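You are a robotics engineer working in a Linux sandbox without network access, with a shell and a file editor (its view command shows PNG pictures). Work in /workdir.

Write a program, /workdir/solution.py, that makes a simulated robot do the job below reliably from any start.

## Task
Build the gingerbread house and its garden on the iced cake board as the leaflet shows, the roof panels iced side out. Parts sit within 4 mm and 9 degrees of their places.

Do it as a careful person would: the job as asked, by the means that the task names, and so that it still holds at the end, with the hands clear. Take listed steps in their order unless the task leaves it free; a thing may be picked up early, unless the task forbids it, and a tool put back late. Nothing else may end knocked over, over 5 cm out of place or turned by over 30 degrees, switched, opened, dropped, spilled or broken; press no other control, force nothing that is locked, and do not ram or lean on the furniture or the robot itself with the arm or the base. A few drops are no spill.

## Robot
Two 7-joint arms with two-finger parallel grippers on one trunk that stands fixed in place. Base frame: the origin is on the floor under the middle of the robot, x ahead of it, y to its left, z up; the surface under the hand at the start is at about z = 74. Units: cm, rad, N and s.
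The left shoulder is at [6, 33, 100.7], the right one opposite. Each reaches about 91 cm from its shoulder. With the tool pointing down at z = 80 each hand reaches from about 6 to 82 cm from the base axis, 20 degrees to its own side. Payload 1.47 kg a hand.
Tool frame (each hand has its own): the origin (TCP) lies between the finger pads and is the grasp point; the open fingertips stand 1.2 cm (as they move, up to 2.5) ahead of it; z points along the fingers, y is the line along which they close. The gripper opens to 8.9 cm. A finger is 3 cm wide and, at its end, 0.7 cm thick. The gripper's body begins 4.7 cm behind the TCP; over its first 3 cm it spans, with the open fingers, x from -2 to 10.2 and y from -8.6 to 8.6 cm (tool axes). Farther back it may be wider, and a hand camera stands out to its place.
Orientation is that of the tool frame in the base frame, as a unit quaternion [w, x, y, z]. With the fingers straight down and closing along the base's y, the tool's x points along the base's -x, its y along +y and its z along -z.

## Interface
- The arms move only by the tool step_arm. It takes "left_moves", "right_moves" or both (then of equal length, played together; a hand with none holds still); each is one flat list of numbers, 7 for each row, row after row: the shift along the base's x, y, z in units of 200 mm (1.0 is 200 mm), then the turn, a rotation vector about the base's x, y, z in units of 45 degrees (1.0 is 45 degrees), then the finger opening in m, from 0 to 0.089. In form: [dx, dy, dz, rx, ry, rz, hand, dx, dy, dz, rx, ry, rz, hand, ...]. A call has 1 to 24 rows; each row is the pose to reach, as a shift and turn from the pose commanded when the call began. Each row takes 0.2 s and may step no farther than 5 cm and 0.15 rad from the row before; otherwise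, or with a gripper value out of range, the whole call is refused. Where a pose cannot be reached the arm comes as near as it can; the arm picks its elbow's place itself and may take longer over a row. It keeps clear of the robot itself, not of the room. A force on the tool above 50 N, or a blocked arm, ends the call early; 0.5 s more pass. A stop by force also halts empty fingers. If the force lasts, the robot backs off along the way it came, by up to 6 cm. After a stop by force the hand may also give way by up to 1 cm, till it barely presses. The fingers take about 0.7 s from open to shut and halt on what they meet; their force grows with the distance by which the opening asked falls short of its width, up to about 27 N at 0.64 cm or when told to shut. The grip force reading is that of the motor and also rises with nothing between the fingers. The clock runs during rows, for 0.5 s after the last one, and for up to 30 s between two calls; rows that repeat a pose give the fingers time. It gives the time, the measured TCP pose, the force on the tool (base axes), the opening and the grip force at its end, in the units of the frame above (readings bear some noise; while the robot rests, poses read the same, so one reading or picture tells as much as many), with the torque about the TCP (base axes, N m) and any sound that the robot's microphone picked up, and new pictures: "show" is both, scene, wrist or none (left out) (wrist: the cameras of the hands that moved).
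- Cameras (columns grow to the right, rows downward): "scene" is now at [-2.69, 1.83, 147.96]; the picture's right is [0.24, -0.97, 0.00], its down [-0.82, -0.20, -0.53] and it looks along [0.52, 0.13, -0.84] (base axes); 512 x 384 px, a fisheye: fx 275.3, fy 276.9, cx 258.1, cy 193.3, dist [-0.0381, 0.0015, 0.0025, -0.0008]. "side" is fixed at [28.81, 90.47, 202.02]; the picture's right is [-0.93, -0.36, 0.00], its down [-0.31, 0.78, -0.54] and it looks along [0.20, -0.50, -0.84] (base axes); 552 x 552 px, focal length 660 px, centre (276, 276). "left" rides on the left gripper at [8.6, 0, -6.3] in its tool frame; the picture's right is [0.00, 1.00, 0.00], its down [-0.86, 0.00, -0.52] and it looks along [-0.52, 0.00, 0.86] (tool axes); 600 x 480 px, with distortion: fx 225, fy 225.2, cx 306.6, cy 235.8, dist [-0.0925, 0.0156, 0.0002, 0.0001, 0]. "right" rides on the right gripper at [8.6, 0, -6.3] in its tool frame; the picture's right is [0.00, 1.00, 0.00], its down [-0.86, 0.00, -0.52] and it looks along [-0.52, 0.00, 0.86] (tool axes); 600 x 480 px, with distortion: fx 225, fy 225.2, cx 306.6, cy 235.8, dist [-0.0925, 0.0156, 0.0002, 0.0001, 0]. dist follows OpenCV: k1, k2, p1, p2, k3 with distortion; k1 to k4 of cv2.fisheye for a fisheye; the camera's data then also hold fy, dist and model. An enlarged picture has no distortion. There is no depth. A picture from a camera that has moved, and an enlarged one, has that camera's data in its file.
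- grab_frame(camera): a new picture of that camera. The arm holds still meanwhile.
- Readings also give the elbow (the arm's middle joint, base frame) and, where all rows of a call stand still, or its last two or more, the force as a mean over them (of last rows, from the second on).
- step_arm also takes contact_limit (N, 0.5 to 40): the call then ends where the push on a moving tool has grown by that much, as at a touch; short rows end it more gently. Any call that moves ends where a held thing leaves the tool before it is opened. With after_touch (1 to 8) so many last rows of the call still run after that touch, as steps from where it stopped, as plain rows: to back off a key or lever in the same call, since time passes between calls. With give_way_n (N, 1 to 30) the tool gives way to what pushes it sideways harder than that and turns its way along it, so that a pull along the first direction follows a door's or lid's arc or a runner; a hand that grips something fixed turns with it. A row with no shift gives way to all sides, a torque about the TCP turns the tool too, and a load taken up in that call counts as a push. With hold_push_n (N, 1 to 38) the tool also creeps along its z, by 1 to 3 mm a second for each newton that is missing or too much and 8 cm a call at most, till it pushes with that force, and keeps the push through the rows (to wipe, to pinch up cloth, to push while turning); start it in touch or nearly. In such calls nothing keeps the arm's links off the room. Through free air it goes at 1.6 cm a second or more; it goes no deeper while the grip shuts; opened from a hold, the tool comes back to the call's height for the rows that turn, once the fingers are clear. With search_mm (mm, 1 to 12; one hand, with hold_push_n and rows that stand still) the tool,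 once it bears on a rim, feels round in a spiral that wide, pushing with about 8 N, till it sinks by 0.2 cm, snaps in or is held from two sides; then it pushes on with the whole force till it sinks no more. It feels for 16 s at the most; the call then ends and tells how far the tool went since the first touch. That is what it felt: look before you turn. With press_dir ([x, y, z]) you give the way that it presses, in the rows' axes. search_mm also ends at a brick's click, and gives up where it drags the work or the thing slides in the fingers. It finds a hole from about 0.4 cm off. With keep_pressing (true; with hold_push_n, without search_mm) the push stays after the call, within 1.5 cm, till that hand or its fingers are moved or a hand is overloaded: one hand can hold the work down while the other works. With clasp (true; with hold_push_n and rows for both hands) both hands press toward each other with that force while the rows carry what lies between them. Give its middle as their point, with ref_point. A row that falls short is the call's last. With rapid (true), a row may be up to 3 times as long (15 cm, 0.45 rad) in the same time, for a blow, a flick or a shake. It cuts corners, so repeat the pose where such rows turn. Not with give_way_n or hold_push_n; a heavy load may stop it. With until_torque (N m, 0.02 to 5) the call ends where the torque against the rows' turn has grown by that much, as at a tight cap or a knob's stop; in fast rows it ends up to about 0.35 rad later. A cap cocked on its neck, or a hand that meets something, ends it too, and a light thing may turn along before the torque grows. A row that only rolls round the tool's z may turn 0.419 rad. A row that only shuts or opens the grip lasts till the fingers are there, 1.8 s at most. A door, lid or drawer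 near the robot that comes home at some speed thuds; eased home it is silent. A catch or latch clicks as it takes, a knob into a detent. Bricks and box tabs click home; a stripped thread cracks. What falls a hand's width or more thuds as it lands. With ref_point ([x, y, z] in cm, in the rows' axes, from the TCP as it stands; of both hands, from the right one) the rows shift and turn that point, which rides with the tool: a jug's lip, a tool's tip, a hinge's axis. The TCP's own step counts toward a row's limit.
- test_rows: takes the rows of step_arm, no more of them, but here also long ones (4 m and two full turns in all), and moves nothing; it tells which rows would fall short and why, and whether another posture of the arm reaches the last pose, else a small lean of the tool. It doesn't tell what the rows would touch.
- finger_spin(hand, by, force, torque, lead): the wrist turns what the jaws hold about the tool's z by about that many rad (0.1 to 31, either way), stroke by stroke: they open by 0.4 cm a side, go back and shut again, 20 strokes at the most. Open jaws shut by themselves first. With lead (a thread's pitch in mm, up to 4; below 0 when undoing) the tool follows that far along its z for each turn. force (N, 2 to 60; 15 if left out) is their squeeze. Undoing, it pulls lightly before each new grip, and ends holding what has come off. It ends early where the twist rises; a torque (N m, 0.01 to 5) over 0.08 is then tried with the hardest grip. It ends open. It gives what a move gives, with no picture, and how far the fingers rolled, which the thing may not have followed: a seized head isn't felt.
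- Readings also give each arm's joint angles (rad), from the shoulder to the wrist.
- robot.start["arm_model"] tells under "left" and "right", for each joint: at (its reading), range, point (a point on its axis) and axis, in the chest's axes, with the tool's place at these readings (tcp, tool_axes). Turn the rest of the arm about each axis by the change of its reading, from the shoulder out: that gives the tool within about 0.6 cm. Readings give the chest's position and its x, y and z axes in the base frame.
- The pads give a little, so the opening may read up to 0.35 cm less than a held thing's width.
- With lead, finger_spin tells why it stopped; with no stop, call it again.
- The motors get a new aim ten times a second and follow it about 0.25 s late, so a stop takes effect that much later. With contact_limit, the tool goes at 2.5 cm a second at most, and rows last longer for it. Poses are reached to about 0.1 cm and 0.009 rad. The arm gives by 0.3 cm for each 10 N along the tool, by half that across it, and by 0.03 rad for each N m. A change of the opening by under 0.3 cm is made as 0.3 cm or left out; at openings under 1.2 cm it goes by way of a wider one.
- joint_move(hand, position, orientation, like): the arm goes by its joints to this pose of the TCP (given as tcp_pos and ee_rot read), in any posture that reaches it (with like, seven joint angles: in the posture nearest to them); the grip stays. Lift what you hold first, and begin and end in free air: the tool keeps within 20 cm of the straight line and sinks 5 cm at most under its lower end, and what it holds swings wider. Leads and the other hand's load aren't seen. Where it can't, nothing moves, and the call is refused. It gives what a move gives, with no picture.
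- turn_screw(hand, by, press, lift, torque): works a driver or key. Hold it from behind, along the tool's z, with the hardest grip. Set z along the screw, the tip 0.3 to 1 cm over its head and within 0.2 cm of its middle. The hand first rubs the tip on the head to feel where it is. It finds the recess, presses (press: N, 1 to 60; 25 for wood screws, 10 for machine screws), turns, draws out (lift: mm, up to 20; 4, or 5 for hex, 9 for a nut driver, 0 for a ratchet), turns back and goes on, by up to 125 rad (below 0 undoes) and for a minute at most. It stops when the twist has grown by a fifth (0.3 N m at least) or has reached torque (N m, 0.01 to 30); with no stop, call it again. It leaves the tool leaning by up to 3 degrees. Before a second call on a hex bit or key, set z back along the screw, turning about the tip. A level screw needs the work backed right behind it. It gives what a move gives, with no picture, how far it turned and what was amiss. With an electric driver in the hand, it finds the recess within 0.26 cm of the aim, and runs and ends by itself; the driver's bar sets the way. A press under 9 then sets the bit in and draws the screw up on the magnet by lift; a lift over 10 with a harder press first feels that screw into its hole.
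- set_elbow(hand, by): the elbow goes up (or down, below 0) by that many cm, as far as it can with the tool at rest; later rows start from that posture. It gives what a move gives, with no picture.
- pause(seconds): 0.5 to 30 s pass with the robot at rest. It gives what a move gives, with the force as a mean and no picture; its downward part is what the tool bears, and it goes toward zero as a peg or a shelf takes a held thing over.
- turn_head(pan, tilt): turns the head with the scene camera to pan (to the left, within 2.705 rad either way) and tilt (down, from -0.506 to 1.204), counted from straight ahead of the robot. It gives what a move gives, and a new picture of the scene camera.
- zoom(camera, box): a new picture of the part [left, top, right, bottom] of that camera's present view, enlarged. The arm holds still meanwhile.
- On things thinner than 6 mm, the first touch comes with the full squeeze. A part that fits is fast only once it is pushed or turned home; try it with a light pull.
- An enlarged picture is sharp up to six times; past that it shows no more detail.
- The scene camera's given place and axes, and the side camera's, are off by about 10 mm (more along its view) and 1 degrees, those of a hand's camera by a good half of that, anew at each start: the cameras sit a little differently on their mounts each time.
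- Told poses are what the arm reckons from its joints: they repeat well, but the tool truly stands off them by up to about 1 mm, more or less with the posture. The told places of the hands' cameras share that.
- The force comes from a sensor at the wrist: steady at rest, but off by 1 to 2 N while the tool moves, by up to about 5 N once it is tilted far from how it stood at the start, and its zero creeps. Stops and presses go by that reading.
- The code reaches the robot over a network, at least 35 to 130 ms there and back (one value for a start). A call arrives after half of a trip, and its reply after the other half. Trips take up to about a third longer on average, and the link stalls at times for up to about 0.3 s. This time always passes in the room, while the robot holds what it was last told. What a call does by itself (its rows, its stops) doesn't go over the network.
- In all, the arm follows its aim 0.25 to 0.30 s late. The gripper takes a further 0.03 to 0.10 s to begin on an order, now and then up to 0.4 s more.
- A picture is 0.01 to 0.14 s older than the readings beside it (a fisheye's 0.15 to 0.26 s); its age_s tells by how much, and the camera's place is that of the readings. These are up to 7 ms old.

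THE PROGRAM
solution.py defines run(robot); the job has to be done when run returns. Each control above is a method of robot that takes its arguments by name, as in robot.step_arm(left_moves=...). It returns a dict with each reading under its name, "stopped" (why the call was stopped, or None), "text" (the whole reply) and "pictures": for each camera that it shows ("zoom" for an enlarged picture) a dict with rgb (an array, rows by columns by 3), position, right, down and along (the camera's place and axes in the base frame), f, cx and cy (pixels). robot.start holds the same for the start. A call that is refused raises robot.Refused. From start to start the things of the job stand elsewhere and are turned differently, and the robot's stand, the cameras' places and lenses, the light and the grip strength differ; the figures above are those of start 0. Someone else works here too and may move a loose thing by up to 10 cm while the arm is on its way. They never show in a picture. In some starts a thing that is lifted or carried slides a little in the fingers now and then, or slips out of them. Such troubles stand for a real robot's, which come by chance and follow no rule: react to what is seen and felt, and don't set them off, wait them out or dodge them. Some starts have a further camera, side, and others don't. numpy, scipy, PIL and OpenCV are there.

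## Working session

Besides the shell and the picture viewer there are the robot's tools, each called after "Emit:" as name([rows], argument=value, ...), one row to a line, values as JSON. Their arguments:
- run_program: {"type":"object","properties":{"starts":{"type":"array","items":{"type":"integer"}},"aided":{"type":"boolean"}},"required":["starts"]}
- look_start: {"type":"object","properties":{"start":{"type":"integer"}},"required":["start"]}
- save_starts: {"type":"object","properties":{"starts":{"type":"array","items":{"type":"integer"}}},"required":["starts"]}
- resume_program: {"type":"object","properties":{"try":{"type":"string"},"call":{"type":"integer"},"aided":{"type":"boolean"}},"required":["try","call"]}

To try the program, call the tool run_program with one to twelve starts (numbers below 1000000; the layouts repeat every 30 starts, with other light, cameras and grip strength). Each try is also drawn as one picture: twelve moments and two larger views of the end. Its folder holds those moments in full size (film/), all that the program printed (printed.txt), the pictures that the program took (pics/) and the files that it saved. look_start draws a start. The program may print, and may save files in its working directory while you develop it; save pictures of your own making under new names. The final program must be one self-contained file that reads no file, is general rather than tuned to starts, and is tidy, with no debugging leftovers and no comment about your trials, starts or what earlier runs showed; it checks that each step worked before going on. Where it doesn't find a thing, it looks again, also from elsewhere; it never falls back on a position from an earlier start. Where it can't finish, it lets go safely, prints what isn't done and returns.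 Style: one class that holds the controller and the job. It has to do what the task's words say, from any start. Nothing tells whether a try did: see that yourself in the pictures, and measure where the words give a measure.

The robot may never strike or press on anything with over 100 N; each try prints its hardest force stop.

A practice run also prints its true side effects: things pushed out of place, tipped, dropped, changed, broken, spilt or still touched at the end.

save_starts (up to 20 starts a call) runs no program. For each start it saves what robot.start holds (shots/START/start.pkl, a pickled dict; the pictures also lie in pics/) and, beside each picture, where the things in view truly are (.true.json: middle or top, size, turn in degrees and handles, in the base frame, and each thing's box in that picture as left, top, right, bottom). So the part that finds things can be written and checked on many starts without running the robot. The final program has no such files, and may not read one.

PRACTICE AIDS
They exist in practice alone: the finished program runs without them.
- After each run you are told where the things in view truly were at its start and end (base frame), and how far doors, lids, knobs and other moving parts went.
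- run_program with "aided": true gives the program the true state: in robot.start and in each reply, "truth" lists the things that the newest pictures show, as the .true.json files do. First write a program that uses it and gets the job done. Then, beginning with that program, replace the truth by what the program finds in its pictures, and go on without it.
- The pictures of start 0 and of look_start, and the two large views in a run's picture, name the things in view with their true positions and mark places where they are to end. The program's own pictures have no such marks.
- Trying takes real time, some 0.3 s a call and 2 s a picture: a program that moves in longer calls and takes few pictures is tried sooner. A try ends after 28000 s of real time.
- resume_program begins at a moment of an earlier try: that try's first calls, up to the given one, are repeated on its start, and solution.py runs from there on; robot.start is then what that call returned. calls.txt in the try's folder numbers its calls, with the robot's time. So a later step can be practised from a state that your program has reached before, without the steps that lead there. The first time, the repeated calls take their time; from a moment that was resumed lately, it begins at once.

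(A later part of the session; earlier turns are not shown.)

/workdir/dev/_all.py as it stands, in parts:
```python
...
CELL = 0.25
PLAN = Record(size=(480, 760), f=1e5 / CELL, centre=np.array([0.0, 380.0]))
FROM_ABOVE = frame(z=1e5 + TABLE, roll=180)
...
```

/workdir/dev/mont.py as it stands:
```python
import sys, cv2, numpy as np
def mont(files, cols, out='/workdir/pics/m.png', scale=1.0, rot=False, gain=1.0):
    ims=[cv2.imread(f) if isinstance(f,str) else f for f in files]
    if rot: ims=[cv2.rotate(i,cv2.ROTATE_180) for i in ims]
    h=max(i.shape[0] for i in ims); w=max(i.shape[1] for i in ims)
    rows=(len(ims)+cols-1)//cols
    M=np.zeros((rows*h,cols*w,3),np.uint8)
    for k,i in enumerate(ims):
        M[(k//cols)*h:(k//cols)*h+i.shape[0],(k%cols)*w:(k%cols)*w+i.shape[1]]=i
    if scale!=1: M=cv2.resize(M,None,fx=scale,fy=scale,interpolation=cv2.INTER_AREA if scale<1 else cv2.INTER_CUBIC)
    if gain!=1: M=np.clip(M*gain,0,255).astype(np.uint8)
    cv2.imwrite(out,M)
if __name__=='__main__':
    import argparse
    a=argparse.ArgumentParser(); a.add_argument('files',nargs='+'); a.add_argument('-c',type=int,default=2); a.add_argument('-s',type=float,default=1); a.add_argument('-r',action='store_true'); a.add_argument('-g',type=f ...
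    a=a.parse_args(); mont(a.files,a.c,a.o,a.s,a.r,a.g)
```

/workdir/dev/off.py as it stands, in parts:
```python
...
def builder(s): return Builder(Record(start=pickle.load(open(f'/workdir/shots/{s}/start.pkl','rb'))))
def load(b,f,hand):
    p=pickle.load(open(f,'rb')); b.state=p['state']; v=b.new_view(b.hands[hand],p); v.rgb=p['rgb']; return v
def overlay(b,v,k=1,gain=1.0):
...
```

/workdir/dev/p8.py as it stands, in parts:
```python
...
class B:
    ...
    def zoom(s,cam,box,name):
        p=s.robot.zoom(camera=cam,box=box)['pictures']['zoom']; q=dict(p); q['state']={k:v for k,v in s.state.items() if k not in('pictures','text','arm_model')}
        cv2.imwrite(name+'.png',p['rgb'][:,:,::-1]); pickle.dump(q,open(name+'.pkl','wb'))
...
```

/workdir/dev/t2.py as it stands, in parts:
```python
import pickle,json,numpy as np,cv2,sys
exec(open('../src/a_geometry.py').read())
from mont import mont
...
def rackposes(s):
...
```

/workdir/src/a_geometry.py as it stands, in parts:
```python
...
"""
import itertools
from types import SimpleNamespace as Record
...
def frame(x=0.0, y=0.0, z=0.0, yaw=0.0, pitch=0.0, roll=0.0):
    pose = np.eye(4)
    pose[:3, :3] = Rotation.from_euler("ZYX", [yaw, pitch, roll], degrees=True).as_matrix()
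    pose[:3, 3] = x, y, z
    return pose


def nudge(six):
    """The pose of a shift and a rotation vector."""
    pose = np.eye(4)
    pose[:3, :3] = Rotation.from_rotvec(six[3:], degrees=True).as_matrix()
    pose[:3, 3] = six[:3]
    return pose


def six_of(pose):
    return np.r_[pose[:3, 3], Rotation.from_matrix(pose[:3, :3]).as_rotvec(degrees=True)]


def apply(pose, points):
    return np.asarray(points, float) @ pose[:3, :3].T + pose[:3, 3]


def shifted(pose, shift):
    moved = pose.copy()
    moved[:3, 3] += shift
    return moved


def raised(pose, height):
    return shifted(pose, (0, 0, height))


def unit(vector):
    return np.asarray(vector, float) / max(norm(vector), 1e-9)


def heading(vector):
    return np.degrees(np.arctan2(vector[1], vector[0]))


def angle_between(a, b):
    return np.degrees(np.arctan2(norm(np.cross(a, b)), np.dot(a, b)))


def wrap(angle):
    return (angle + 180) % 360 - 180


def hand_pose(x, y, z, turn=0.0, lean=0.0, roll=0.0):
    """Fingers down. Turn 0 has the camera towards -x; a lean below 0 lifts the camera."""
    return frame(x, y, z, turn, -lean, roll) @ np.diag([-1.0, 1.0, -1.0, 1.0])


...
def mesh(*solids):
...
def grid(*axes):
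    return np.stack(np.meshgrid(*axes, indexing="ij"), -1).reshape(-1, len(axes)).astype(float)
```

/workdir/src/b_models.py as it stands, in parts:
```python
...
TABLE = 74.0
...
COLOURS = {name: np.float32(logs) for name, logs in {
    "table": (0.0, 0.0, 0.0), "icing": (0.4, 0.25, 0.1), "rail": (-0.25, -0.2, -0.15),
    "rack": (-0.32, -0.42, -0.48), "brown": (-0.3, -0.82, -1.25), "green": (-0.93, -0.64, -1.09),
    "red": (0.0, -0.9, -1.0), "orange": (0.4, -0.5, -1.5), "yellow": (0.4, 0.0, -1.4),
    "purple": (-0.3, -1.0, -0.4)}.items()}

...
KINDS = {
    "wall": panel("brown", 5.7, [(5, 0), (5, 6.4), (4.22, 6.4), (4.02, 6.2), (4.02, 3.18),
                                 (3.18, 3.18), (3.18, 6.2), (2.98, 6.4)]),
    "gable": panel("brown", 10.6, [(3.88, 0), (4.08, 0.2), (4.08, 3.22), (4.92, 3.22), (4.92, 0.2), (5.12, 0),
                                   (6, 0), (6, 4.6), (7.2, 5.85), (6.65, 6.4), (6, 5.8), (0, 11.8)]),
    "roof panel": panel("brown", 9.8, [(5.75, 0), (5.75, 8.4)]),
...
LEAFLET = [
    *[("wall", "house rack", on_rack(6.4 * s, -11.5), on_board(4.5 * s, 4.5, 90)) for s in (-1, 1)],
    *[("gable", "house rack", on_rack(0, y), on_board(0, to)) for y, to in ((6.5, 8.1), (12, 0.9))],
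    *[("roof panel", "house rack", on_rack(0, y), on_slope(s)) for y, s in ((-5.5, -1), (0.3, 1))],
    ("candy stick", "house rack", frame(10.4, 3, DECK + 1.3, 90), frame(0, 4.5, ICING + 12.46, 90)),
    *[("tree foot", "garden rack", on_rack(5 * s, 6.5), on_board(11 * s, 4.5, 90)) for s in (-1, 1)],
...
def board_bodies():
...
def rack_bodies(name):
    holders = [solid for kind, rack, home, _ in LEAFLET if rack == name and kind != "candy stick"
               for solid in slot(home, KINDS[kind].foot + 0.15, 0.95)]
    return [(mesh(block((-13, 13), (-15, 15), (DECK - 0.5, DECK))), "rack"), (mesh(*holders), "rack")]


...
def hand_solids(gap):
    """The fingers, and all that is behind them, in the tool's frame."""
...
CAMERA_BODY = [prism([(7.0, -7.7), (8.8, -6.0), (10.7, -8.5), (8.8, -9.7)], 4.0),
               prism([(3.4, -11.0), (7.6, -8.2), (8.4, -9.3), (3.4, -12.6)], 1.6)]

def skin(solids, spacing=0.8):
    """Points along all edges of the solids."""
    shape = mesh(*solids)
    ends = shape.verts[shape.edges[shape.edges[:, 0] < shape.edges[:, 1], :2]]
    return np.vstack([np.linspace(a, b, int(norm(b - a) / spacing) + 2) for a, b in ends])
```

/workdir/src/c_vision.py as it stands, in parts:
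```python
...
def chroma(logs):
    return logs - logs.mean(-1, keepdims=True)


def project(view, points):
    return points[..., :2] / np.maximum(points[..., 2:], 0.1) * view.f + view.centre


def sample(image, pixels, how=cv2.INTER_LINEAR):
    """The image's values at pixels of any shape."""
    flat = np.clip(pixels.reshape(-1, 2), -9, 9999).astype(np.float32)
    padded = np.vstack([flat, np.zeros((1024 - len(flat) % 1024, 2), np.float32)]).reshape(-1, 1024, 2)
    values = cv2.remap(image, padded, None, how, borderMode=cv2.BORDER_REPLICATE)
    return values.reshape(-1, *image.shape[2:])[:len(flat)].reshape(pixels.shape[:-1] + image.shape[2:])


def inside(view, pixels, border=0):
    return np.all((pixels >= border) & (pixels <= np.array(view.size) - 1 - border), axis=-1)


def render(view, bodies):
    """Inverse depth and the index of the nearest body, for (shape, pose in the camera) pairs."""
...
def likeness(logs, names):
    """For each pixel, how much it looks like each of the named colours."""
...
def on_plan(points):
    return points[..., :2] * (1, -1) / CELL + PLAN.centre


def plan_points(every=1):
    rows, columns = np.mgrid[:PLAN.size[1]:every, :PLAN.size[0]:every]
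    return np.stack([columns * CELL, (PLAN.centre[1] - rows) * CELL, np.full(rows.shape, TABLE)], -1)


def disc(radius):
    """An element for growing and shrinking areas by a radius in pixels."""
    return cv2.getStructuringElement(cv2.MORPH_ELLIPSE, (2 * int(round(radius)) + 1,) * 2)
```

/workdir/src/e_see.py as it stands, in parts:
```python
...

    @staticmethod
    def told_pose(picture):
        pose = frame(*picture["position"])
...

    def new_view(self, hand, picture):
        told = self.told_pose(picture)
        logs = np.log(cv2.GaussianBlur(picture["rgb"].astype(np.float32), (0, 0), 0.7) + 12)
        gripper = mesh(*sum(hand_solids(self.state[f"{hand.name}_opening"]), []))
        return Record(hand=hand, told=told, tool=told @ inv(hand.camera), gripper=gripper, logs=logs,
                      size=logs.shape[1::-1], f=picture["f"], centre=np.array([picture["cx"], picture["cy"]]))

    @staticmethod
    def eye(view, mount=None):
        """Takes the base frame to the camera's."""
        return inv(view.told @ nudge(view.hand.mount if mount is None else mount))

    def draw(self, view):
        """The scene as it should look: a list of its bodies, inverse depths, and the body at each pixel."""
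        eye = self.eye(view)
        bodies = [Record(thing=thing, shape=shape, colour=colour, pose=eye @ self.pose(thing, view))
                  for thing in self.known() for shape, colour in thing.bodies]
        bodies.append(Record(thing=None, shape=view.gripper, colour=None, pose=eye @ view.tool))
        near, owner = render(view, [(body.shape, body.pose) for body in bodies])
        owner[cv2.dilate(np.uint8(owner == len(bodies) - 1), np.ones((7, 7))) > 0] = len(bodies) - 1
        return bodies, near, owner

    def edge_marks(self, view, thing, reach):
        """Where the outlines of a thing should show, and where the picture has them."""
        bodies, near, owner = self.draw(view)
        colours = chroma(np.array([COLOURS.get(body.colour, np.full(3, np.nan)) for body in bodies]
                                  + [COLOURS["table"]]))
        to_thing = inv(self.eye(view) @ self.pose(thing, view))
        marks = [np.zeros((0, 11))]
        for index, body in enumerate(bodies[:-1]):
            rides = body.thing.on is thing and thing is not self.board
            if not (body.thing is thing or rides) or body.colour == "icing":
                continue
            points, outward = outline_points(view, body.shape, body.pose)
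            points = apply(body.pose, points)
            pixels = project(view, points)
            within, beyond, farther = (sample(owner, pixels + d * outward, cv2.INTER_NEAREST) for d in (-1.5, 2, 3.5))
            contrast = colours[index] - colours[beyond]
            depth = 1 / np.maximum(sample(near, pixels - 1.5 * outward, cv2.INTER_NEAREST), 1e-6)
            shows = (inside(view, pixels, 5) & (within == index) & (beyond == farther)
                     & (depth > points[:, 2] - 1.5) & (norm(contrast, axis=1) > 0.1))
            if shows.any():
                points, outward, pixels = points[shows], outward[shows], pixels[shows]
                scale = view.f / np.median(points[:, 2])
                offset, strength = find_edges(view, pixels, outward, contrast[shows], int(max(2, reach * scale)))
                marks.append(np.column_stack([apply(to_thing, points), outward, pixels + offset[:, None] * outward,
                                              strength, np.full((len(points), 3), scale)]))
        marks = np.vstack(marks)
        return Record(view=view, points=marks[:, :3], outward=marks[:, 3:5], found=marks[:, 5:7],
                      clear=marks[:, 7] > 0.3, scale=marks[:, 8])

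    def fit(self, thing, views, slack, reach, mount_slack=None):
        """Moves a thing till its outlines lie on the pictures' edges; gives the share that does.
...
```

```bash
cd /workdir/src; python - <<'E'
s=open('b_models.py').read()
s=s.replace('''"red": (0.0, -0.9, -1.0), "orange": (0.4, -0.5, -1.5), "yellow": (0.4, 0.0, -1.4),
    "purple": (-0.3, -1.0, -0.4)}''','''"red": (-0.05, -1.02, -1.05), "orange": (0.07, -0.53, -1.09), "yellow": (0.15, -0.15, -1.12),
    "purple": (-0.43, -1.0, -0.47)}''')
a=s.index('def skin(')
s=s[:a]+'''CAMERA = frame(8.6, 0, -6.3) @ frame(pitch=-31.14) @ frame(yaw=90)


def skin(shape, spacing=0.8):
    """Points along all edges of a shape."""
    ends = shape.verts[shape.edges[shape.edges[:, 0] < shape.edges[:, 1], :2]]
    points = np.vstack([np.linspace(a, b, int(norm(b - a) / spacing) + 2) for a, b in ends])
    return points[np.unique(np.rint(points * 4), axis=0, return_index=True)[1]]


@functools.cache
def hand_skin(gap):
    fingers, rest = hand_solids(gap)
    return skin(mesh(*fingers)), skin(mesh(*rest, *CAMERA_BODY))

'''
open('b_models.py','w').write(s)
s=open('a_geometry.py').read()
s=s.replace("import itertools","import functools\nimport itertools")
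open('a_geometry.py','w').write(s)
E
cat > d_head.py <<'E'

# ---------------------------------------------------------------- the job

class Builder:
    """Moves the two arms, keeps track of every thing by the hand cameras, and does the job."""

    def __init__(self, robot):
        self.robot = robot
        self.state = robot.start
        self.hands = [Record(name=name, side=side, shoulder=np.array([6.0, 33.0 * side, 100.7]), gap=8.9,
                             mount=np.zeros(6), tint=None, lens=robot.start["pictures"][name],
                             rest=hand_pose(40, 6 + 44 * side, 105, 180))
                      for name, side in (("left", 1), ("right", -1))]
        self.left, self.right = self.hands
        self.board = Record(name="board", bodies=board_bodies(), on=None, local=None)
        racks = {name: Record(name=name, bodies=rack_bodies(name), on=None, local=None, hand=hand)
                 for name, hand in (("house rack", self.left), ("garden rack", self.right))}
        self.plates = [self.board, *racks.values()]
        self.parts = [Record(name=kind, bodies=KINDS[kind].bodies, on=racks.get(rack), local=home,
                             rack=racks.get(rack), home=home, place=place, done=False)
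                      for kind, rack, home, place in LEAFLET]
        self.gumdrops = [part for part in self.parts if part.rack is None]
        self.table = None       # on the plan: where the table is
        self.barred = None      # on the plan: where something tall may be
        self.busy = None        # the hand that is out of its rest

    # ------------------------------------------------------------ where things are

    def tool(self, hand):
        w, x, y, z = self.state[f"{hand.name}_ee_rot"]
        pose = frame(*self.state[f"{hand.name}_tcp_pos"])
        pose[:3, :3] = Rotation.from_quat([x, y, z, w]).as_matrix()
        return pose

    def opening(self, hand):
        return self.state[f"{hand.name}_opening"]

    def held(self, thing):
        return thing.on is self.left or thing.on is self.right

    def pose(self, thing, view=None):
        """A thing's pose: it rests on the table, on another thing or in a hand."""
        if thing.on is None:
            return thing.local
        if self.held(thing):
            return (view.tool if view is not None and view.hand is thing.on else self.tool(thing.on)) @ thing.local
        return self.pose(thing.on) @ thing.local

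    def attach(self, thing, carrier, pose=None):
        """From now on the thing goes with this carrier."""
        pose = self.pose(thing) if pose is None else pose
        thing.on, thing.local = carrier, np.eye(4)
        thing.local = inv(self.pose(thing)) @ pose

    def known(self):
        return [thing for thing in self.plates + self.parts if thing.local is not None
                and (thing.on is None or self.held(thing) or thing.on.local is not None)]

    def extent(self, thing):
        """The corners of a thing, in the base frame."""
        return apply(self.pose(thing), np.vstack([shape.verts for shape, _ in thing.bodies]))

    def relief(self, *without):
        """Heights over the plan: as they are, widened a little, and widened for free travel."""
        near, _ = render(PLAN, [(shape, FROM_ABOVE @ self.pose(thing)) for thing in self.known()
                                if not self.held(thing) and not any(thing is other for other in without)
                                for shape, _ in thing.bodies])
        heights = np.float32(np.maximum(FROM_ABOVE[2, 3] - 1 / np.maximum(near, 1e-9), TABLE))
        if self.barred is not None:
            heights[self.barred] = TABLE + 34
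        return Record(exact=heights, tight=cv2.dilate(heights, disc(1)), wide=cv2.dilate(heights, disc(1.75 / CELL)))

    @staticmethod
    def headroom(heights, points):
        return np.min(points[:, 2] - sample(heights, on_plan(points), cv2.INTER_NEAREST))

    def carrier_at(self, point):
        """The plate under a point, if any."""
        for plate in self.plates:
            half = plate.bodies[0][0].verts.max(0)
            if np.all(np.abs(apply(inv(plate.local), point)[:2]) < half[:2]):
                return plate
        return None

    def floor_at(self, point):
        plate = self.carrier_at(point)
        return TABLE + (0 if plate is None else plate.bodies[0][0].verts[:, 2].max())

E
cat > e_move.py <<'E'
    # ------------------------------------------------------------ what the arms can do

    @staticmethod
    def wrist(hand, pose):
        """The arm at a tool pose, with its elbow up."""
        axis = pose[:3, 2]
        flange = pose[:3, 3] - 24.7 * axis
        outward = unit((flange - hand.shoulder) * (1, 1, 0))
        offset = unit(outward - (outward @ axis) * axis)
        centre = flange - 7.6 * offset
        return Record(flange=flange, centre=centre, outward=outward, stretch=norm(centre - hand.shoulder),
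                      bend=np.degrees(np.arccos(outward @ axis)),
                      twist=np.degrees(np.arctan2(-offset @ pose[:3, 1], offset @ pose[:3, 0])))

    def strain(self, hand, pose):
        """How awkward a tool pose is for an arm; infinite where it is out of reach."""
        wrist = self.wrist(hand, pose)
        apart = norm((wrist.centre - hand.shoulder)[:2])
        if wrist.stretch > 64.0 or apart < 17 or abs(wrist.twist) > 162 or not 26 < wrist.bend < 145:
            return np.inf
        excess = [(wrist.stretch - 56) / 4, (27 - apart) / 5, (abs(wrist.twist) - 115) / 20, (wrist.bend - 115) / 20]
        return np.sum(np.maximum(excess, 0) ** 2)

    def arm_points(self, hand, pose):
        """Points under the wrist and the forearm."""
        wrist = self.wrist(hand, pose)
        back = 9 * unit(hand.shoulder + (0, 0, 14) - wrist.centre)
        centres = [wrist.flange + 5 * pose[:3, 2], wrist.flange, (wrist.flange + wrist.centre) / 2,
                   wrist.centre, wrist.centre + back, wrist.centre + 2 * back]
        spread = grid((-4, -2, 0, 2, 4), (-4, -2, 0, 2, 4))
        shell = np.column_stack([spread, -np.sqrt(36 - np.sum(spread ** 2, axis=1))])
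        return (np.array(centres)[:, None] + shell).reshape(-1, 3)

    def crowding(self, hand, pose, gap, relief, fingers=True):
        """How close the hand comes to other things; infinite where it would touch them."""
        tips, body = (apply(pose, points) for points in hand_skin(gap))
        if (self.headroom(relief.tight, body) < 0.3 or self.headroom(relief.wide, self.arm_points(hand, pose)) < 0.5
                or fingers and self.headroom(relief.tight, tips) < 0.05):
            return np.inf
        return (2 * np.clip(1.5 - self.headroom(relief.wide, body), 0, 1.5)
                + fingers * np.clip(-self.headroom(relief.wide, tips), 0, 1))

    # ------------------------------------------------------------ moving

    def play(self, hand, start, poses, **options):
        """Sends tool poses as rows, counted from start. Tells whether something stopped them."""
        for first in range(0, len(poses), 24):
            rows = [[*(pose[:3, 3] - start[:3, 3]) / 20, *six_of(pose @ inv(start))[3:] / 45, hand.gap / 100]
                    for pose in poses[first:first + 24]]
            self.state = self.robot.step_arm(**{f"{hand.name}_moves": np.ravel(rows).tolist()}, **options)
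            if self.state["stopped"]:
                return True
            start = poses[first:first + 24][-1]
        return False

    def between(self, hand, start, goal, shares, twist=None):
        """Poses from start to goal, turned the way round that the last joint allows."""
        swing = unit(np.cross(start[:3, 2], goal[:3, 2])) * angle_between(start[:3, 2], goal[:3, 2])
        wanted = self.wrist(hand, goal).twist - (self.wrist(hand, start).twist if twist is None else twist)
        spin = heading((inv(nudge(np.r_[0, 0, 0, swing]) @ start) @ goal)[:3, 0])
        if abs(spin) > 20 or twist is not None:
            spin = wanted + wrap(spin - wanted)
        shift = goal[:3, 3] - start[:3, 3]
        poses = []
        for share in shares(norm(shift), np.hypot(norm(swing), spin)):
            pose = nudge(np.r_[0, 0, 0, share * swing]) @ start @ frame(yaw=share * spin)
            pose[:3, 3] = start[:3, 3] + share * shift
            poses.append(pose)
        return poses

    def glide(self, hand, *goals, stride=4.0, rest=0, twist=None, **options):
        """Moves straight from goal to goal, easing in and out. Tells whether something stopped it."""
        def eased(distance, turn):
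            count = int(np.ceil(1.5 * max(distance / stride, turn / 7.2))) + (distance > 0.5)
            share = np.arange(1, count + 1) / max(count, 1)
            return share * share * (3 - 2 * share)

        start = self.tool(hand)
        poses = []
        for origin, goal in zip((start, *goals), goals):
            poses += self.between(hand, origin, goal, eased, twist)
        return self.play(hand, start, poses + [goals[-1]] * rest, **options)

    def feel(self, hand, shift, limit, step=0.5):
        """Shifts the tool slowly till it meets a force. Tells whether it did."""
        start = self.tool(hand)
        count = max(1, int(np.ceil(norm(shift) / step)))
        poses = [shifted(start, np.multiply(shift, (k + 1) / count)) for k in range(count)]
        return self.play(hand, start, poses + poses[-1:], contact_limit=limit)

    def grip(self, hand, gap):
        hand.gap = gap
        self.play(hand, np.eye(4), [np.eye(4)] * 2)
        return self.opening(hand)

    def within_reach(self, hand, pose):
        """The pose, drawn in towards the shoulder as far as the arm needs."""
        while (wrist := self.wrist(hand, pose)).stretch > 64.0:
            pose = shifted(pose, -0.5 * wrist.outward)
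        return pose

    def travel(self, hand, goal, rest=0):
        """Takes the hand, with its load, over everything to a pose in free air."""
        if self.busy is not hand:
            self.withdraw()
            self.busy = hand
        start, relief = self.tool(hand), self.relief()
        load = [apply(part.local, skin(shape)) for part in self.parts if part.on is hand for shape, _ in part.bodies]
        points = np.vstack([*hand_skin(hand.gap), *load])

        def clear(pose):
            return self.headroom(relief.wide, np.vstack([apply(pose, points), self.arm_points(hand, pose)])) > 1.5

        def even(distance, turn):
            return np.linspace(0, 1, int(max(distance / 2, turn / 10)) + 2)

        for height in np.arange(min(start[2, 3], goal[2, 3]), 118, 2.0):
            up, over = (self.within_reach(hand, raised(pose, max(0, height - pose[2, 3]))) for pose in (start, goal))
            if all(map(clear, self.between(hand, up, over, even))):
                break
        stopped = self.glide(hand, up, over, goal, stride=3.0 if load else 4.5, rest=rest)
        miss = six_of(inv(goal) @ self.tool(hand))
        if stopped or norm(miss[:3]) > 0.6 or norm(miss[3:]) > 3:
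            raise RuntimeError(f"the {hand.name} hand did not get where it should")

    def withdraw(self):
        """Takes the working hand back to its rest, out of the other one's way."""
        if self.busy is not None:
            self.travel(self.busy, self.busy.rest)
            self.state = self.robot.set_elbow(hand=self.busy.name, by=15)
            self.busy = None

    def unwind(self, hand):
        """From any starting posture to the rest."""
        twist = -hand.side * np.degrees(self.state[f"{hand.name}_joint angles"][6])
        self.glide(hand, hand.rest, twist=twist)
        self.state = self.robot.set_elbow(hand=hand.name, by=15)

E
mv e_see.py f_see.py; python - <<'E'
s=open('/workdir/src/f_see.py').read()
a=s.index('    @staticmethod\n    def told_pose'); b=s.index('    @staticmethod\n    def eye')
s=s[:a]+'''    def new_view(self, hand, picture):
        told = frame(*picture["position"])
        axes = np.array([picture["right"], picture["down"], picture["along"]]).T
        told[:3, :3] = Rotation.from_matrix(axes).as_matrix()
        logs = np.log(cv2.GaussianBlur(picture["rgb"].astype(np.float32), (0, 0), 0.7) + 12)
        gripper = mesh(*sum(hand_solids(self.opening(hand)), []))
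        return Record(hand=hand, told=told, tool=told @ inv(CAMERA), gripper=gripper, logs=logs,
                      size=logs.shape[1::-1], f=picture["f"], centre=np.array([picture["cx"], picture["cy"]]))

    def snap(self, hand, points=None):
        """A picture from a hand's camera: all that it sees, or enlarged round the given points."""
        lens = hand.lens
        size = np.array(lens["rgb"].shape[1::-1], float)
        low, high = np.zeros(2), size
        if points is not None:
            seen = apply(inv(self.tool(hand) @ CAMERA @ nudge(hand.mount)), points)
            rays = np.clip(seen[:, :2] / np.maximum(seen[:, 2:], 1.0), -1.5, 1.5)
            r2 = np.sum(rays ** 2, axis=1, keepdims=True)
            pixels = rays * (1 + lens["dist"][0] * r2 + lens["dist"][1] * r2 ** 2) * lens["f"] + (lens["cx"], lens["cy"])
            low, high = np.clip([pixels.min(0) - 8, pixels.max(0) + 8], 0, size)
            span = size * np.clip(np.max((high - low) / size), 0.2, 1)
            low = np.clip((low + high - span) / 2, 0, size - span)
            high = low + span
        box = [int(edge) for edge in (*low, *high)]
        return self.new_view(hand, self.robot.zoom(camera=hand.name, box=box)["pictures"]["zoom"])

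    def vantage(self, hand, point, distance, slant, spin=0.0, bearing=None):
        """A tool pose whose camera sees a point from above, slanted towards a bearing or the shoulder."""
        bearing = heading(hand.shoulder - point) if bearing is None else bearing
        sight = frame(*point, bearing, slant) @ frame(z=distance) @ hand_pose(0, 0, 0, spin, -18)
        return sight @ frame(*-CAMERA[:3, 3])

    def look_at(self, hand, point, radius, distance=22.0, slants=(10, 25, 40, 55), bearing=None):
        """Takes the hand to where it best sees what lies round a point, and gives the picture."""
        relief, here = self.relief(), self.tool(hand)
        options = []
        for slant, spin, more in itertools.product(slants, range(0, 360, 45), (0, 6, 12)):
            pose = self.vantage(hand, point, distance + more, slant, spin, bearing)
            cost = self.strain(hand, pose) + slant / 30 + more / 3 + norm(six_of(inv(here) @ pose)[3:]) / 150
            options.append((cost, pose))
        for cost, pose in sorted(options, key=lambda option: option[0]):
            sight = np.linspace(point, apply(pose, CAMERA[:3, 3]), 30)[5:]
            if (cost < np.inf and self.crowding(hand, raised(pose, -2), hand.gap, relief) == 0
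                    and self.headroom(relief.exact, sight) > 0):
                self.travel(hand, pose, rest=2)
                return self.snap(hand, point + radius * grid((-1, 1), (-1, 1), (0,)))
        raise RuntimeError("no view of the place")

'''+s[b:]
s=s.replace("np.full((len(points), 3), scale)","np.full(len(points), scale)").replace("np.zeros((0, 11))","np.zeros((0, 9))")
s+='''    def fit_plate(self, plate, views, reach, mount_slack=None):
        """Fits a plate that lies on the table; the little play in height and tilt is the arm's own error."""
        plate.local = frame(*plate.local[:2, 3], TABLE, heading(plate.local[:3, 0]))
        play = (0.1, 0.2, 0.2) if mount_slack is None else (0.04, 0.05, 0.05)
        return self.fit(plate, views, [2, 2, *play, 5], reach, mount_slack)

    # ------------------------------------------------------------ searching

    def overview(self, hand, x, y):
        """A wide picture from high above a point of the table."""
        outward = np.array([x, y]) - hand.shoulder[:2]
        lean = np.interp(norm(outward), (45, 65), (-5, -25))
        self.travel(hand, self.within_reach(hand, hand_pose(x, y, 103, 180 + heading(outward), lean)), rest=1)
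        view = self.snap(hand)
        self.take_tint(view)
        return view

    def take_tint(self, view):
        """The table's colour in this camera: that of the bluer half of what lies in the work area."""
        pixels = project(view, apply(self.eye(view), grid(np.arange(30, 85), np.arange(-38, 60), (TABLE,))))
        logs = sample(view.logs, pixels[inside(view, pixels) & (pixels[:, 1] < view.centre[1] + 0.2 * view.f)])
        blueness = logs[:, 2] - logs[:, 0]
        view.hand.tint = np.median(logs[blueness > np.percentile(blueness, 80) - 0.06], axis=0)
        view.tint = view.hand.tint

    def spread_out(self, view, image, points):
        """An image laid on points of the room; nan where the camera does not see them."""
        seen = apply(self.eye(view), points)
        pixels = project(view, seen)
        if not hasattr(view, "fingers"):
            _, owner = render(view, [(view.gripper, self.eye(view) @ view.tool)])
            view.fingers = cv2.dilate(np.uint8(owner == 0), disc(12))
        shows = inside(view, pixels) & (seen[..., 2] > 5) & (sample(view.fingers, pixels, cv2.INTER_NEAREST) == 0)
        return np.where(shows, sample(image, pixels), np.nan)

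    def landmarks(self, plate):
        """Groups of points by which a plate is known, each with its colour."""
        half = plate.bodies[0][0].verts.max(0)
        flat = grid(*(np.arange(-h - 1.25, h + 1.5, 0.5) for h in half[:2]))
        out = np.max(np.abs(flat) - half[:2], axis=1)
        groups = [("table", np.insert(flat[out > 0.5], 2, 0, axis=1)),
                  (plate.bodies[0][1], np.insert(flat[(out < -0.5) & (out > -2)], 2, half[2], axis=1))]
        if plate is self.board:
            rails = skin(plate.bodies[1][0])
            apart = np.array([norm(rails[:, :2] - point, axis=1).min() for point in flat])
            groups += [("table", rails), ("icing", np.insert(flat[(out < -2) & (apart > 1)], 2, half[2], axis=1))]
        for colour in ("brown", "green"):
            points = [apply(part.local, skin(shape)) for part in self.parts if part.on is plate
                      for shape, its in part.bodies if its == colour]
            if points:
                points = np.vstack(points)
                groups.append((colour, points[points[:, 2] > half[2] + 1.2]))
        pick = np.random.default_rng(0)
        return [(colour, points[pick.permutation(len(points))[:110]]) for colour, points in groups]

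    def search_plate(self, plate, views):
        """Finds a plate anywhere in wide pictures. Gives the share of its outlines that fit."""
        names = ["table", "icing", "rack", "brown", "green"]
        looks = [likeness(view.logs - view.tint, names) for view in views]
        floor = plan_points(2)

        @functools.cache
        def layer(colour, height):
            stack = np.array([self.spread_out(view, look[..., names.index(colour)].copy(), floor + (0, 0, height))
                              for view, look in zip(views, looks)])
            mean = (np.nansum(stack, axis=0) + 0.03) / (np.sum(np.isfinite(stack), axis=0) + 0.1)
            return np.pad(np.float32(mean), 50)

        groups, peaks = self.landmarks(plate), []
        rows, columns = floor.shape[:2]
        for yaw in range(0, 360, 4):
            score = np.zeros((rows // 2, columns // 2), np.float32)
            for colour, points in groups:
                total = np.zeros_like(score)
                for x, y, z in apply(frame(yaw=yaw), points):
                    row, column = 50 - round(2 * y), 50 + round(2 * x)
                    total += layer(colour, 1.5 * round(z / 1.5))[row:row + rows:2, column:column + columns:2]
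                score += total / len(points)
            row, column = np.unravel_index(np.argmax(score), score.shape)
            peaks.append((score[row, column], frame(*floor[2 * row, 2 * column], yaw)))
        best = max(peaks, key=lambda peak: peak[0])[1]
        turned = max((peak for peak in peaks if peak[1][:3, 0] @ best[:3, 0] < 0), key=lambda peak: peak[0])[1]
        results = []
        for guess in (best, turned):
            plate.local = guess
            view = max(views, key=lambda view: len(self.edge_marks(view, plate, 0.1).points))
            results.append((self.fit_plate(plate, [view], 1.5), plate.local))
        support, plate.local = max(results, key=lambda result: result[0])
        return support

    def map_table(self, views):
        """Marks on the plan where the table is, and where the leaflet or a wall may stand."""
        floor = plan_points()
        stack = np.array([self.spread_out(view, likeness(view.logs - view.tint, ["table", "icing", "rack"])[..., 0].copy(),
                                          floor) for view in views])
        bare = cv2.morphologyEx(np.uint8(np.any(stack > 0.5, axis=0)), cv2.MORPH_OPEN, disc(4))
        count, labels, stats, _ = cv2.connectedComponentsWithStats(bare)
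        main = np.uint8(labels == 1 + np.argmax(stats[1:, cv2.CC_STAT_AREA]))
        table = cv2.fillConvexPoly(np.zeros_like(main), cv2.convexHull(cv2.findNonZero(main)), 1)
        self.table, self.barred = table > 0, None
        covered = cv2.dilate(np.uint8(self.relief().exact > TABLE + 0.2), disc(3 / CELL))
        unknown = cv2.morphologyEx(np.uint8((bare == 0) & (covered == 0)), cv2.MORPH_OPEN, disc(3 / CELL))
        beyond = cv2.distanceTransform(1 - table, cv2.DIST_L2, 3) * CELL > 13
        self.barred = (unknown > 0) & (floor[..., 0] > 82) & self.table | beyond & (floor[..., 0] > 25)

    def blobs(self, view, part):
        """Patches of a part's colour that no other known thing explains: area in cm2, place, mask."""
        colour = part.bodies[0][1]
        tones = chroma(view.logs - view.hand.tint)
        wanted = unit(chroma(COLOURS[colour]))
        strength = tones @ np.float32(wanted)
        mask = (strength > 0.45 * norm(chroma(COLOURS[colour]))) & (strength > 0.975 * norm(tones, axis=-1))
        bodies, _, owner = self.draw(view)
        alike = [index for index, body in enumerate(bodies) if body.thing is not part
                 and (body.colour is None or unit(chroma(COLOURS[body.colour])) @ wanted > 0.9
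                      and body.colour not in ("icing", "rack"))]
        eye = inv(self.eye(view))
        margin = 0.45 * view.f / (eye[2, 3] - TABLE)
        mask &= cv2.dilate(np.uint8(np.isin(owner, alike)), disc(min(margin, 12))) == 0
        count, labels, stats, middles = cv2.connectedComponentsWithStats(np.uint8(mask))
        found = []
        for index in np.flatnonzero(stats[1:, cv2.CC_STAT_AREA] > 10) + 1:
            ray = np.r_[(middles[index] - view.centre) / view.f, 1]
            way = eye[:3, :3] @ ray
            point = eye[:3, 3]
            for _ in range(2):
                floor = TABLE if point is eye[:3, 3] else self.floor_at(point)
                depth = (floor + 0.8 - eye[2, 3]) / min(way[2], -1e-3)
                point = eye[:3, 3] + depth * way
            free = sample(np.uint8(self.table & ~self.barred), on_plan(point[None]), cv2.INTER_NEAREST)[0]
            if free:
                area = stats[index, cv2.CC_STAT_AREA] * (depth / view.f) ** 2 / norm(ray)
                found.append(Record(area=area, point=point, mask=labels == index))
        return found

'''
open('/workdir/src/f_see.py','w').write(s)
E
cd ../dev; sed -i 's/b.hands\[hand\]/getattr(b,hand)/' off.py; cat > t6.py <<'E'
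from t2 import rackposes
from off import *
ims=[]
for s in range(10):
    b=builder(s); R=rackposes(s); F=pickle.load(open(f'fit{s}.pkl','rb'))
    V={n:load(b,f'../runs/011_start{s}/s{n}.pkl',h) for n,h in zip('ABCD',('left','right','right','left'))}
    vs=list(V.values())
    for v in vs: b.take_tint(v)
    t=time.time(); out=[]
    for p,T in zip(b.plates,F['plates']):
        sup=b.search_plate(p,vs); e=six_of(inv(T)@p.local); out.append(f'{sup:.2f} {e[[0,1,5]]}')
    for h in b.hands: h.mount=F['mount'][h.name]
    for p,T in zip(b.plates,F['plates']): p.local=T
    b.map_table(vs); print(s,*out,round(time.time()-t,1))
    r=b.relief(); im=cv2.applyColorMap(np.uint8(np.clip((r.exact-74)*18,0,255)),cv2.COLORMAP_JET); im[~b.table]//=3
    for g in b.gumdrops:
        L=[(n,round(x.area,1),np.round(x.point[:2]).tolist()) for n,v in V.items() for x in b.blobs(v,g) if x.area>0.5]
        print('   ',g.name[:6],' '.join(f'{n}:{a}@{int(p[0])},{int(p[1])}' for n,a,p in L))
    ims.append(cv2.rotate(im,cv2.ROTATE_90_COUNTERCLOCKWISE))
mont(ims,4,scale=0.5)
E
python t6.py
```

```text
0 0.77 [ 0.71 -0.36 -0.38] 0.73 [ 0.01 -0.2  -0.6 ] 0.79 [ 0.02  0.23 -0.92] 14.7
    yellow B:2.5@73,-36 C:2.9@73,-36 D:3.0@74,-36
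    red gu A:2.7@69,2 B:2.8@69,3 C:2.9@69,3 D:1.5@104,-11 D:3.1@69,2
    purple A:2.9@58,-5 B:2.7@58,-5
    orange A:4.5@76,-4 B:3.8@76,-4 B:1.1@97,37 C:3.5@76,-4 D:19.0@105,-13 D:3.9@76,-4
1 0.84 [ 0.15 -0.51 -0.88] 0.72 [ 0.42 -0.22 -0.65] 0.73 [-0.61  0.42 -0.07] 14.0
    yellow A:3.2@41,-2 B:2.8@41,-2
    red gu A:3.3@76,-31 B:2.7@75,-30 C:2.8@75,-30 D:1.4@103,-11 D:3.1@75,-29
    purple A:3.2@68,-25 B:2.7@67,-22 C:2.4@67,-22 D:2.7@67,-22
    orange A:4.5@73,2 B:3.5@74,3 B:0.9@98,36 C:3.1@73,2 D:25.2@105,-13 D:3.6@73,2
2 0.68 [-0.26 -0.39 -0.09] 0.58 [-0.27 -0.14  0.41] 0.54 [-1.36  0.1   0.35] 15.9
    yellow B:2.7@34,-27 C:2.7@34,-27 D:1.7@107,-26
    red gu A:3.0@58,-7 B:3.0@58,-7 C:2.2@58,-8 D:1.3@106,-28 D:2.8@58,-7
    purple A:2.3@82,-4 B:2.0@82,-4 C:2.5@82,-4 D:2.4@82,-4
    orange A:3.1@81,-8 B:2.8@82,-8 B:1.2@97,24 C:5.1@100,28 C:0.9@92,24 C:2.9@81,-8 D:14.5@107,-30 D:1.5@104,-25 D:3.1@81,-8
3 0.84 [-0.46  1.    0.29] 0.83 [-0.59  0.2   0.24] 0.77 [-0.34  0.24 -0.52] 15.3
    yellow A:3.1@53,2 B:2.9@53,2 D:1.9@53,2
    red gu A:3.0@90,-22 B:2.5@90,-22 C:3.2@90,-22 D:3.3@90,-22
    purple A:2.8@47,12 B:2.7@47,12 C:2.3@47,12 D:2.2@47,12
    orange B:3.9@48,-37 B:1.3@98,38 D:3.5@47,-36
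4 0.79 [-0.17 -1.05  0.24] 0.72 [ 0.17 -0.75  0.08] 0.50 [-0.31 -0.33 -0.25] 15.2
    yellow A:2.6@82,-27 B:2.9@82,-27 C:2.8@83,-27 D:3.0@83,-27
    red gu A:3.7@65,-20 B:4.0@65,-21 C:3.1@65,-21 D:3.8@65,-21
    purple A:2.4@85,-8 C:2.7@85,-8 D:2.6@85,-8
    orange B:3.1@64,-50 C:2.8@101,29 C:0.6@98,27 C:1.0@93,26 C:3.1@64,-50
5 0.93 [0.9  1.01 0.56] 0.58 [ 0.92 -0.79  0.76] 0.70 [0.04 0.01 0.62] 16.7
    yellow A:3.7@65,-10 B:3.4@66,-11 C:3.2@66,-11 D:1.6@102,-23 D:3.4@65,-11
    red gu A:2.3@82,-17 B:2.0@83,-18 C:2.7@82,-18 D:1.1@101,-25 D:2.8@82,-18 D:0.5@74,30
    purple B:2.3@39,-30 C:1.9@39,-30 D:2.2@39,-30
    orange A:1.0@65,-10 B:3.7@58,-33 B:1.5@66,-11 C:1.9@98,30 C:0.5@65,-12 C:3.6@58,-33 D:19.3@103,-27 D:1.3@99,-22 D:0.6@65,-10 D:3.0@57,-32
6 0.73 [ 0.42 -0.16 -0.25] 0.73 [ 0.1   0.23 -0.75] 0.53 [-0.19  1.13  0.59] 14.8
    yellow B:3.7@64,-40 C:3.6@64,-40
    red gu B:4.0@56,-38 D:2.6@56,-38
    purple B:2.2@75,-43 C:2.9@76,-43
    orange B:3.8@50,-33 B:1.6@64,-41 C:3.1@50,-33 D:3.6@50,-33
7 0.87 [-0.19  0.02  0.28] 0.69 [-0.18  0.58  0.22] 0.78 [-0.05  0.61 -0.25] 15.5
    yellow A:1.3@69,-19 B:3.8@70,-20 C:2.9@70,-20 D:3.5@70,-20
    red gu B:3.1@67,-32 C:2.9@67,-32 D:3.1@66,-33
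    purple A:3.3@55,1 B:2.8@55,1
    orange A:2.7@82,9 B:1.0@70,-19 B:2.9@82,10 B:1.2@97,40 C:3.0@82,10 D:1.6@105,-9 D:2.7@82,9
8 0.83 [-0.39  0.46  0.27] 0.72 [-1.13  0.02 -0.66] 0.76 [-0.95 -0.8  -0.42] 14.5
    yellow A:2.6@91,-22 B:2.3@91,-22 C:2.6@91,-22 D:3.0@91,-22
    red gu B:3.7@52,-16 C:2.9@52,-16 D:3.3@53,-16
    purple B:2.4@41,-25 C:1.5@41,-24 D:2.0@41,-25
    orange A:3.7@58,-8 B:2.9@57,-7 B:0.6@96,39 C:1.8@57,-8 D:3.6@57,-7
9 0.77 [-0.34 -0.33 -0.6 ] 0.58 [-0.46  0.18 -0.79] 0.70 [ 1.07 -0.01 -0.06] 14.7
    yellow A:4.1@72,-16 B:3.7@72,-15 C:3.0@72,-15 D:3.8@72,-16
    red gu A:3.1@60,-7 B:2.7@60,-7 C:2.5@60,-7
    purple A:3.4@53,-11 B:3.0@54,-11 C:2.4@53,-11
    orange B:2.8@35,-31 B:1.1@71,-15 B:1.0@99,32 C:2.9@35,-31 D:1.0@107,-16 D:6.0@30,75
```

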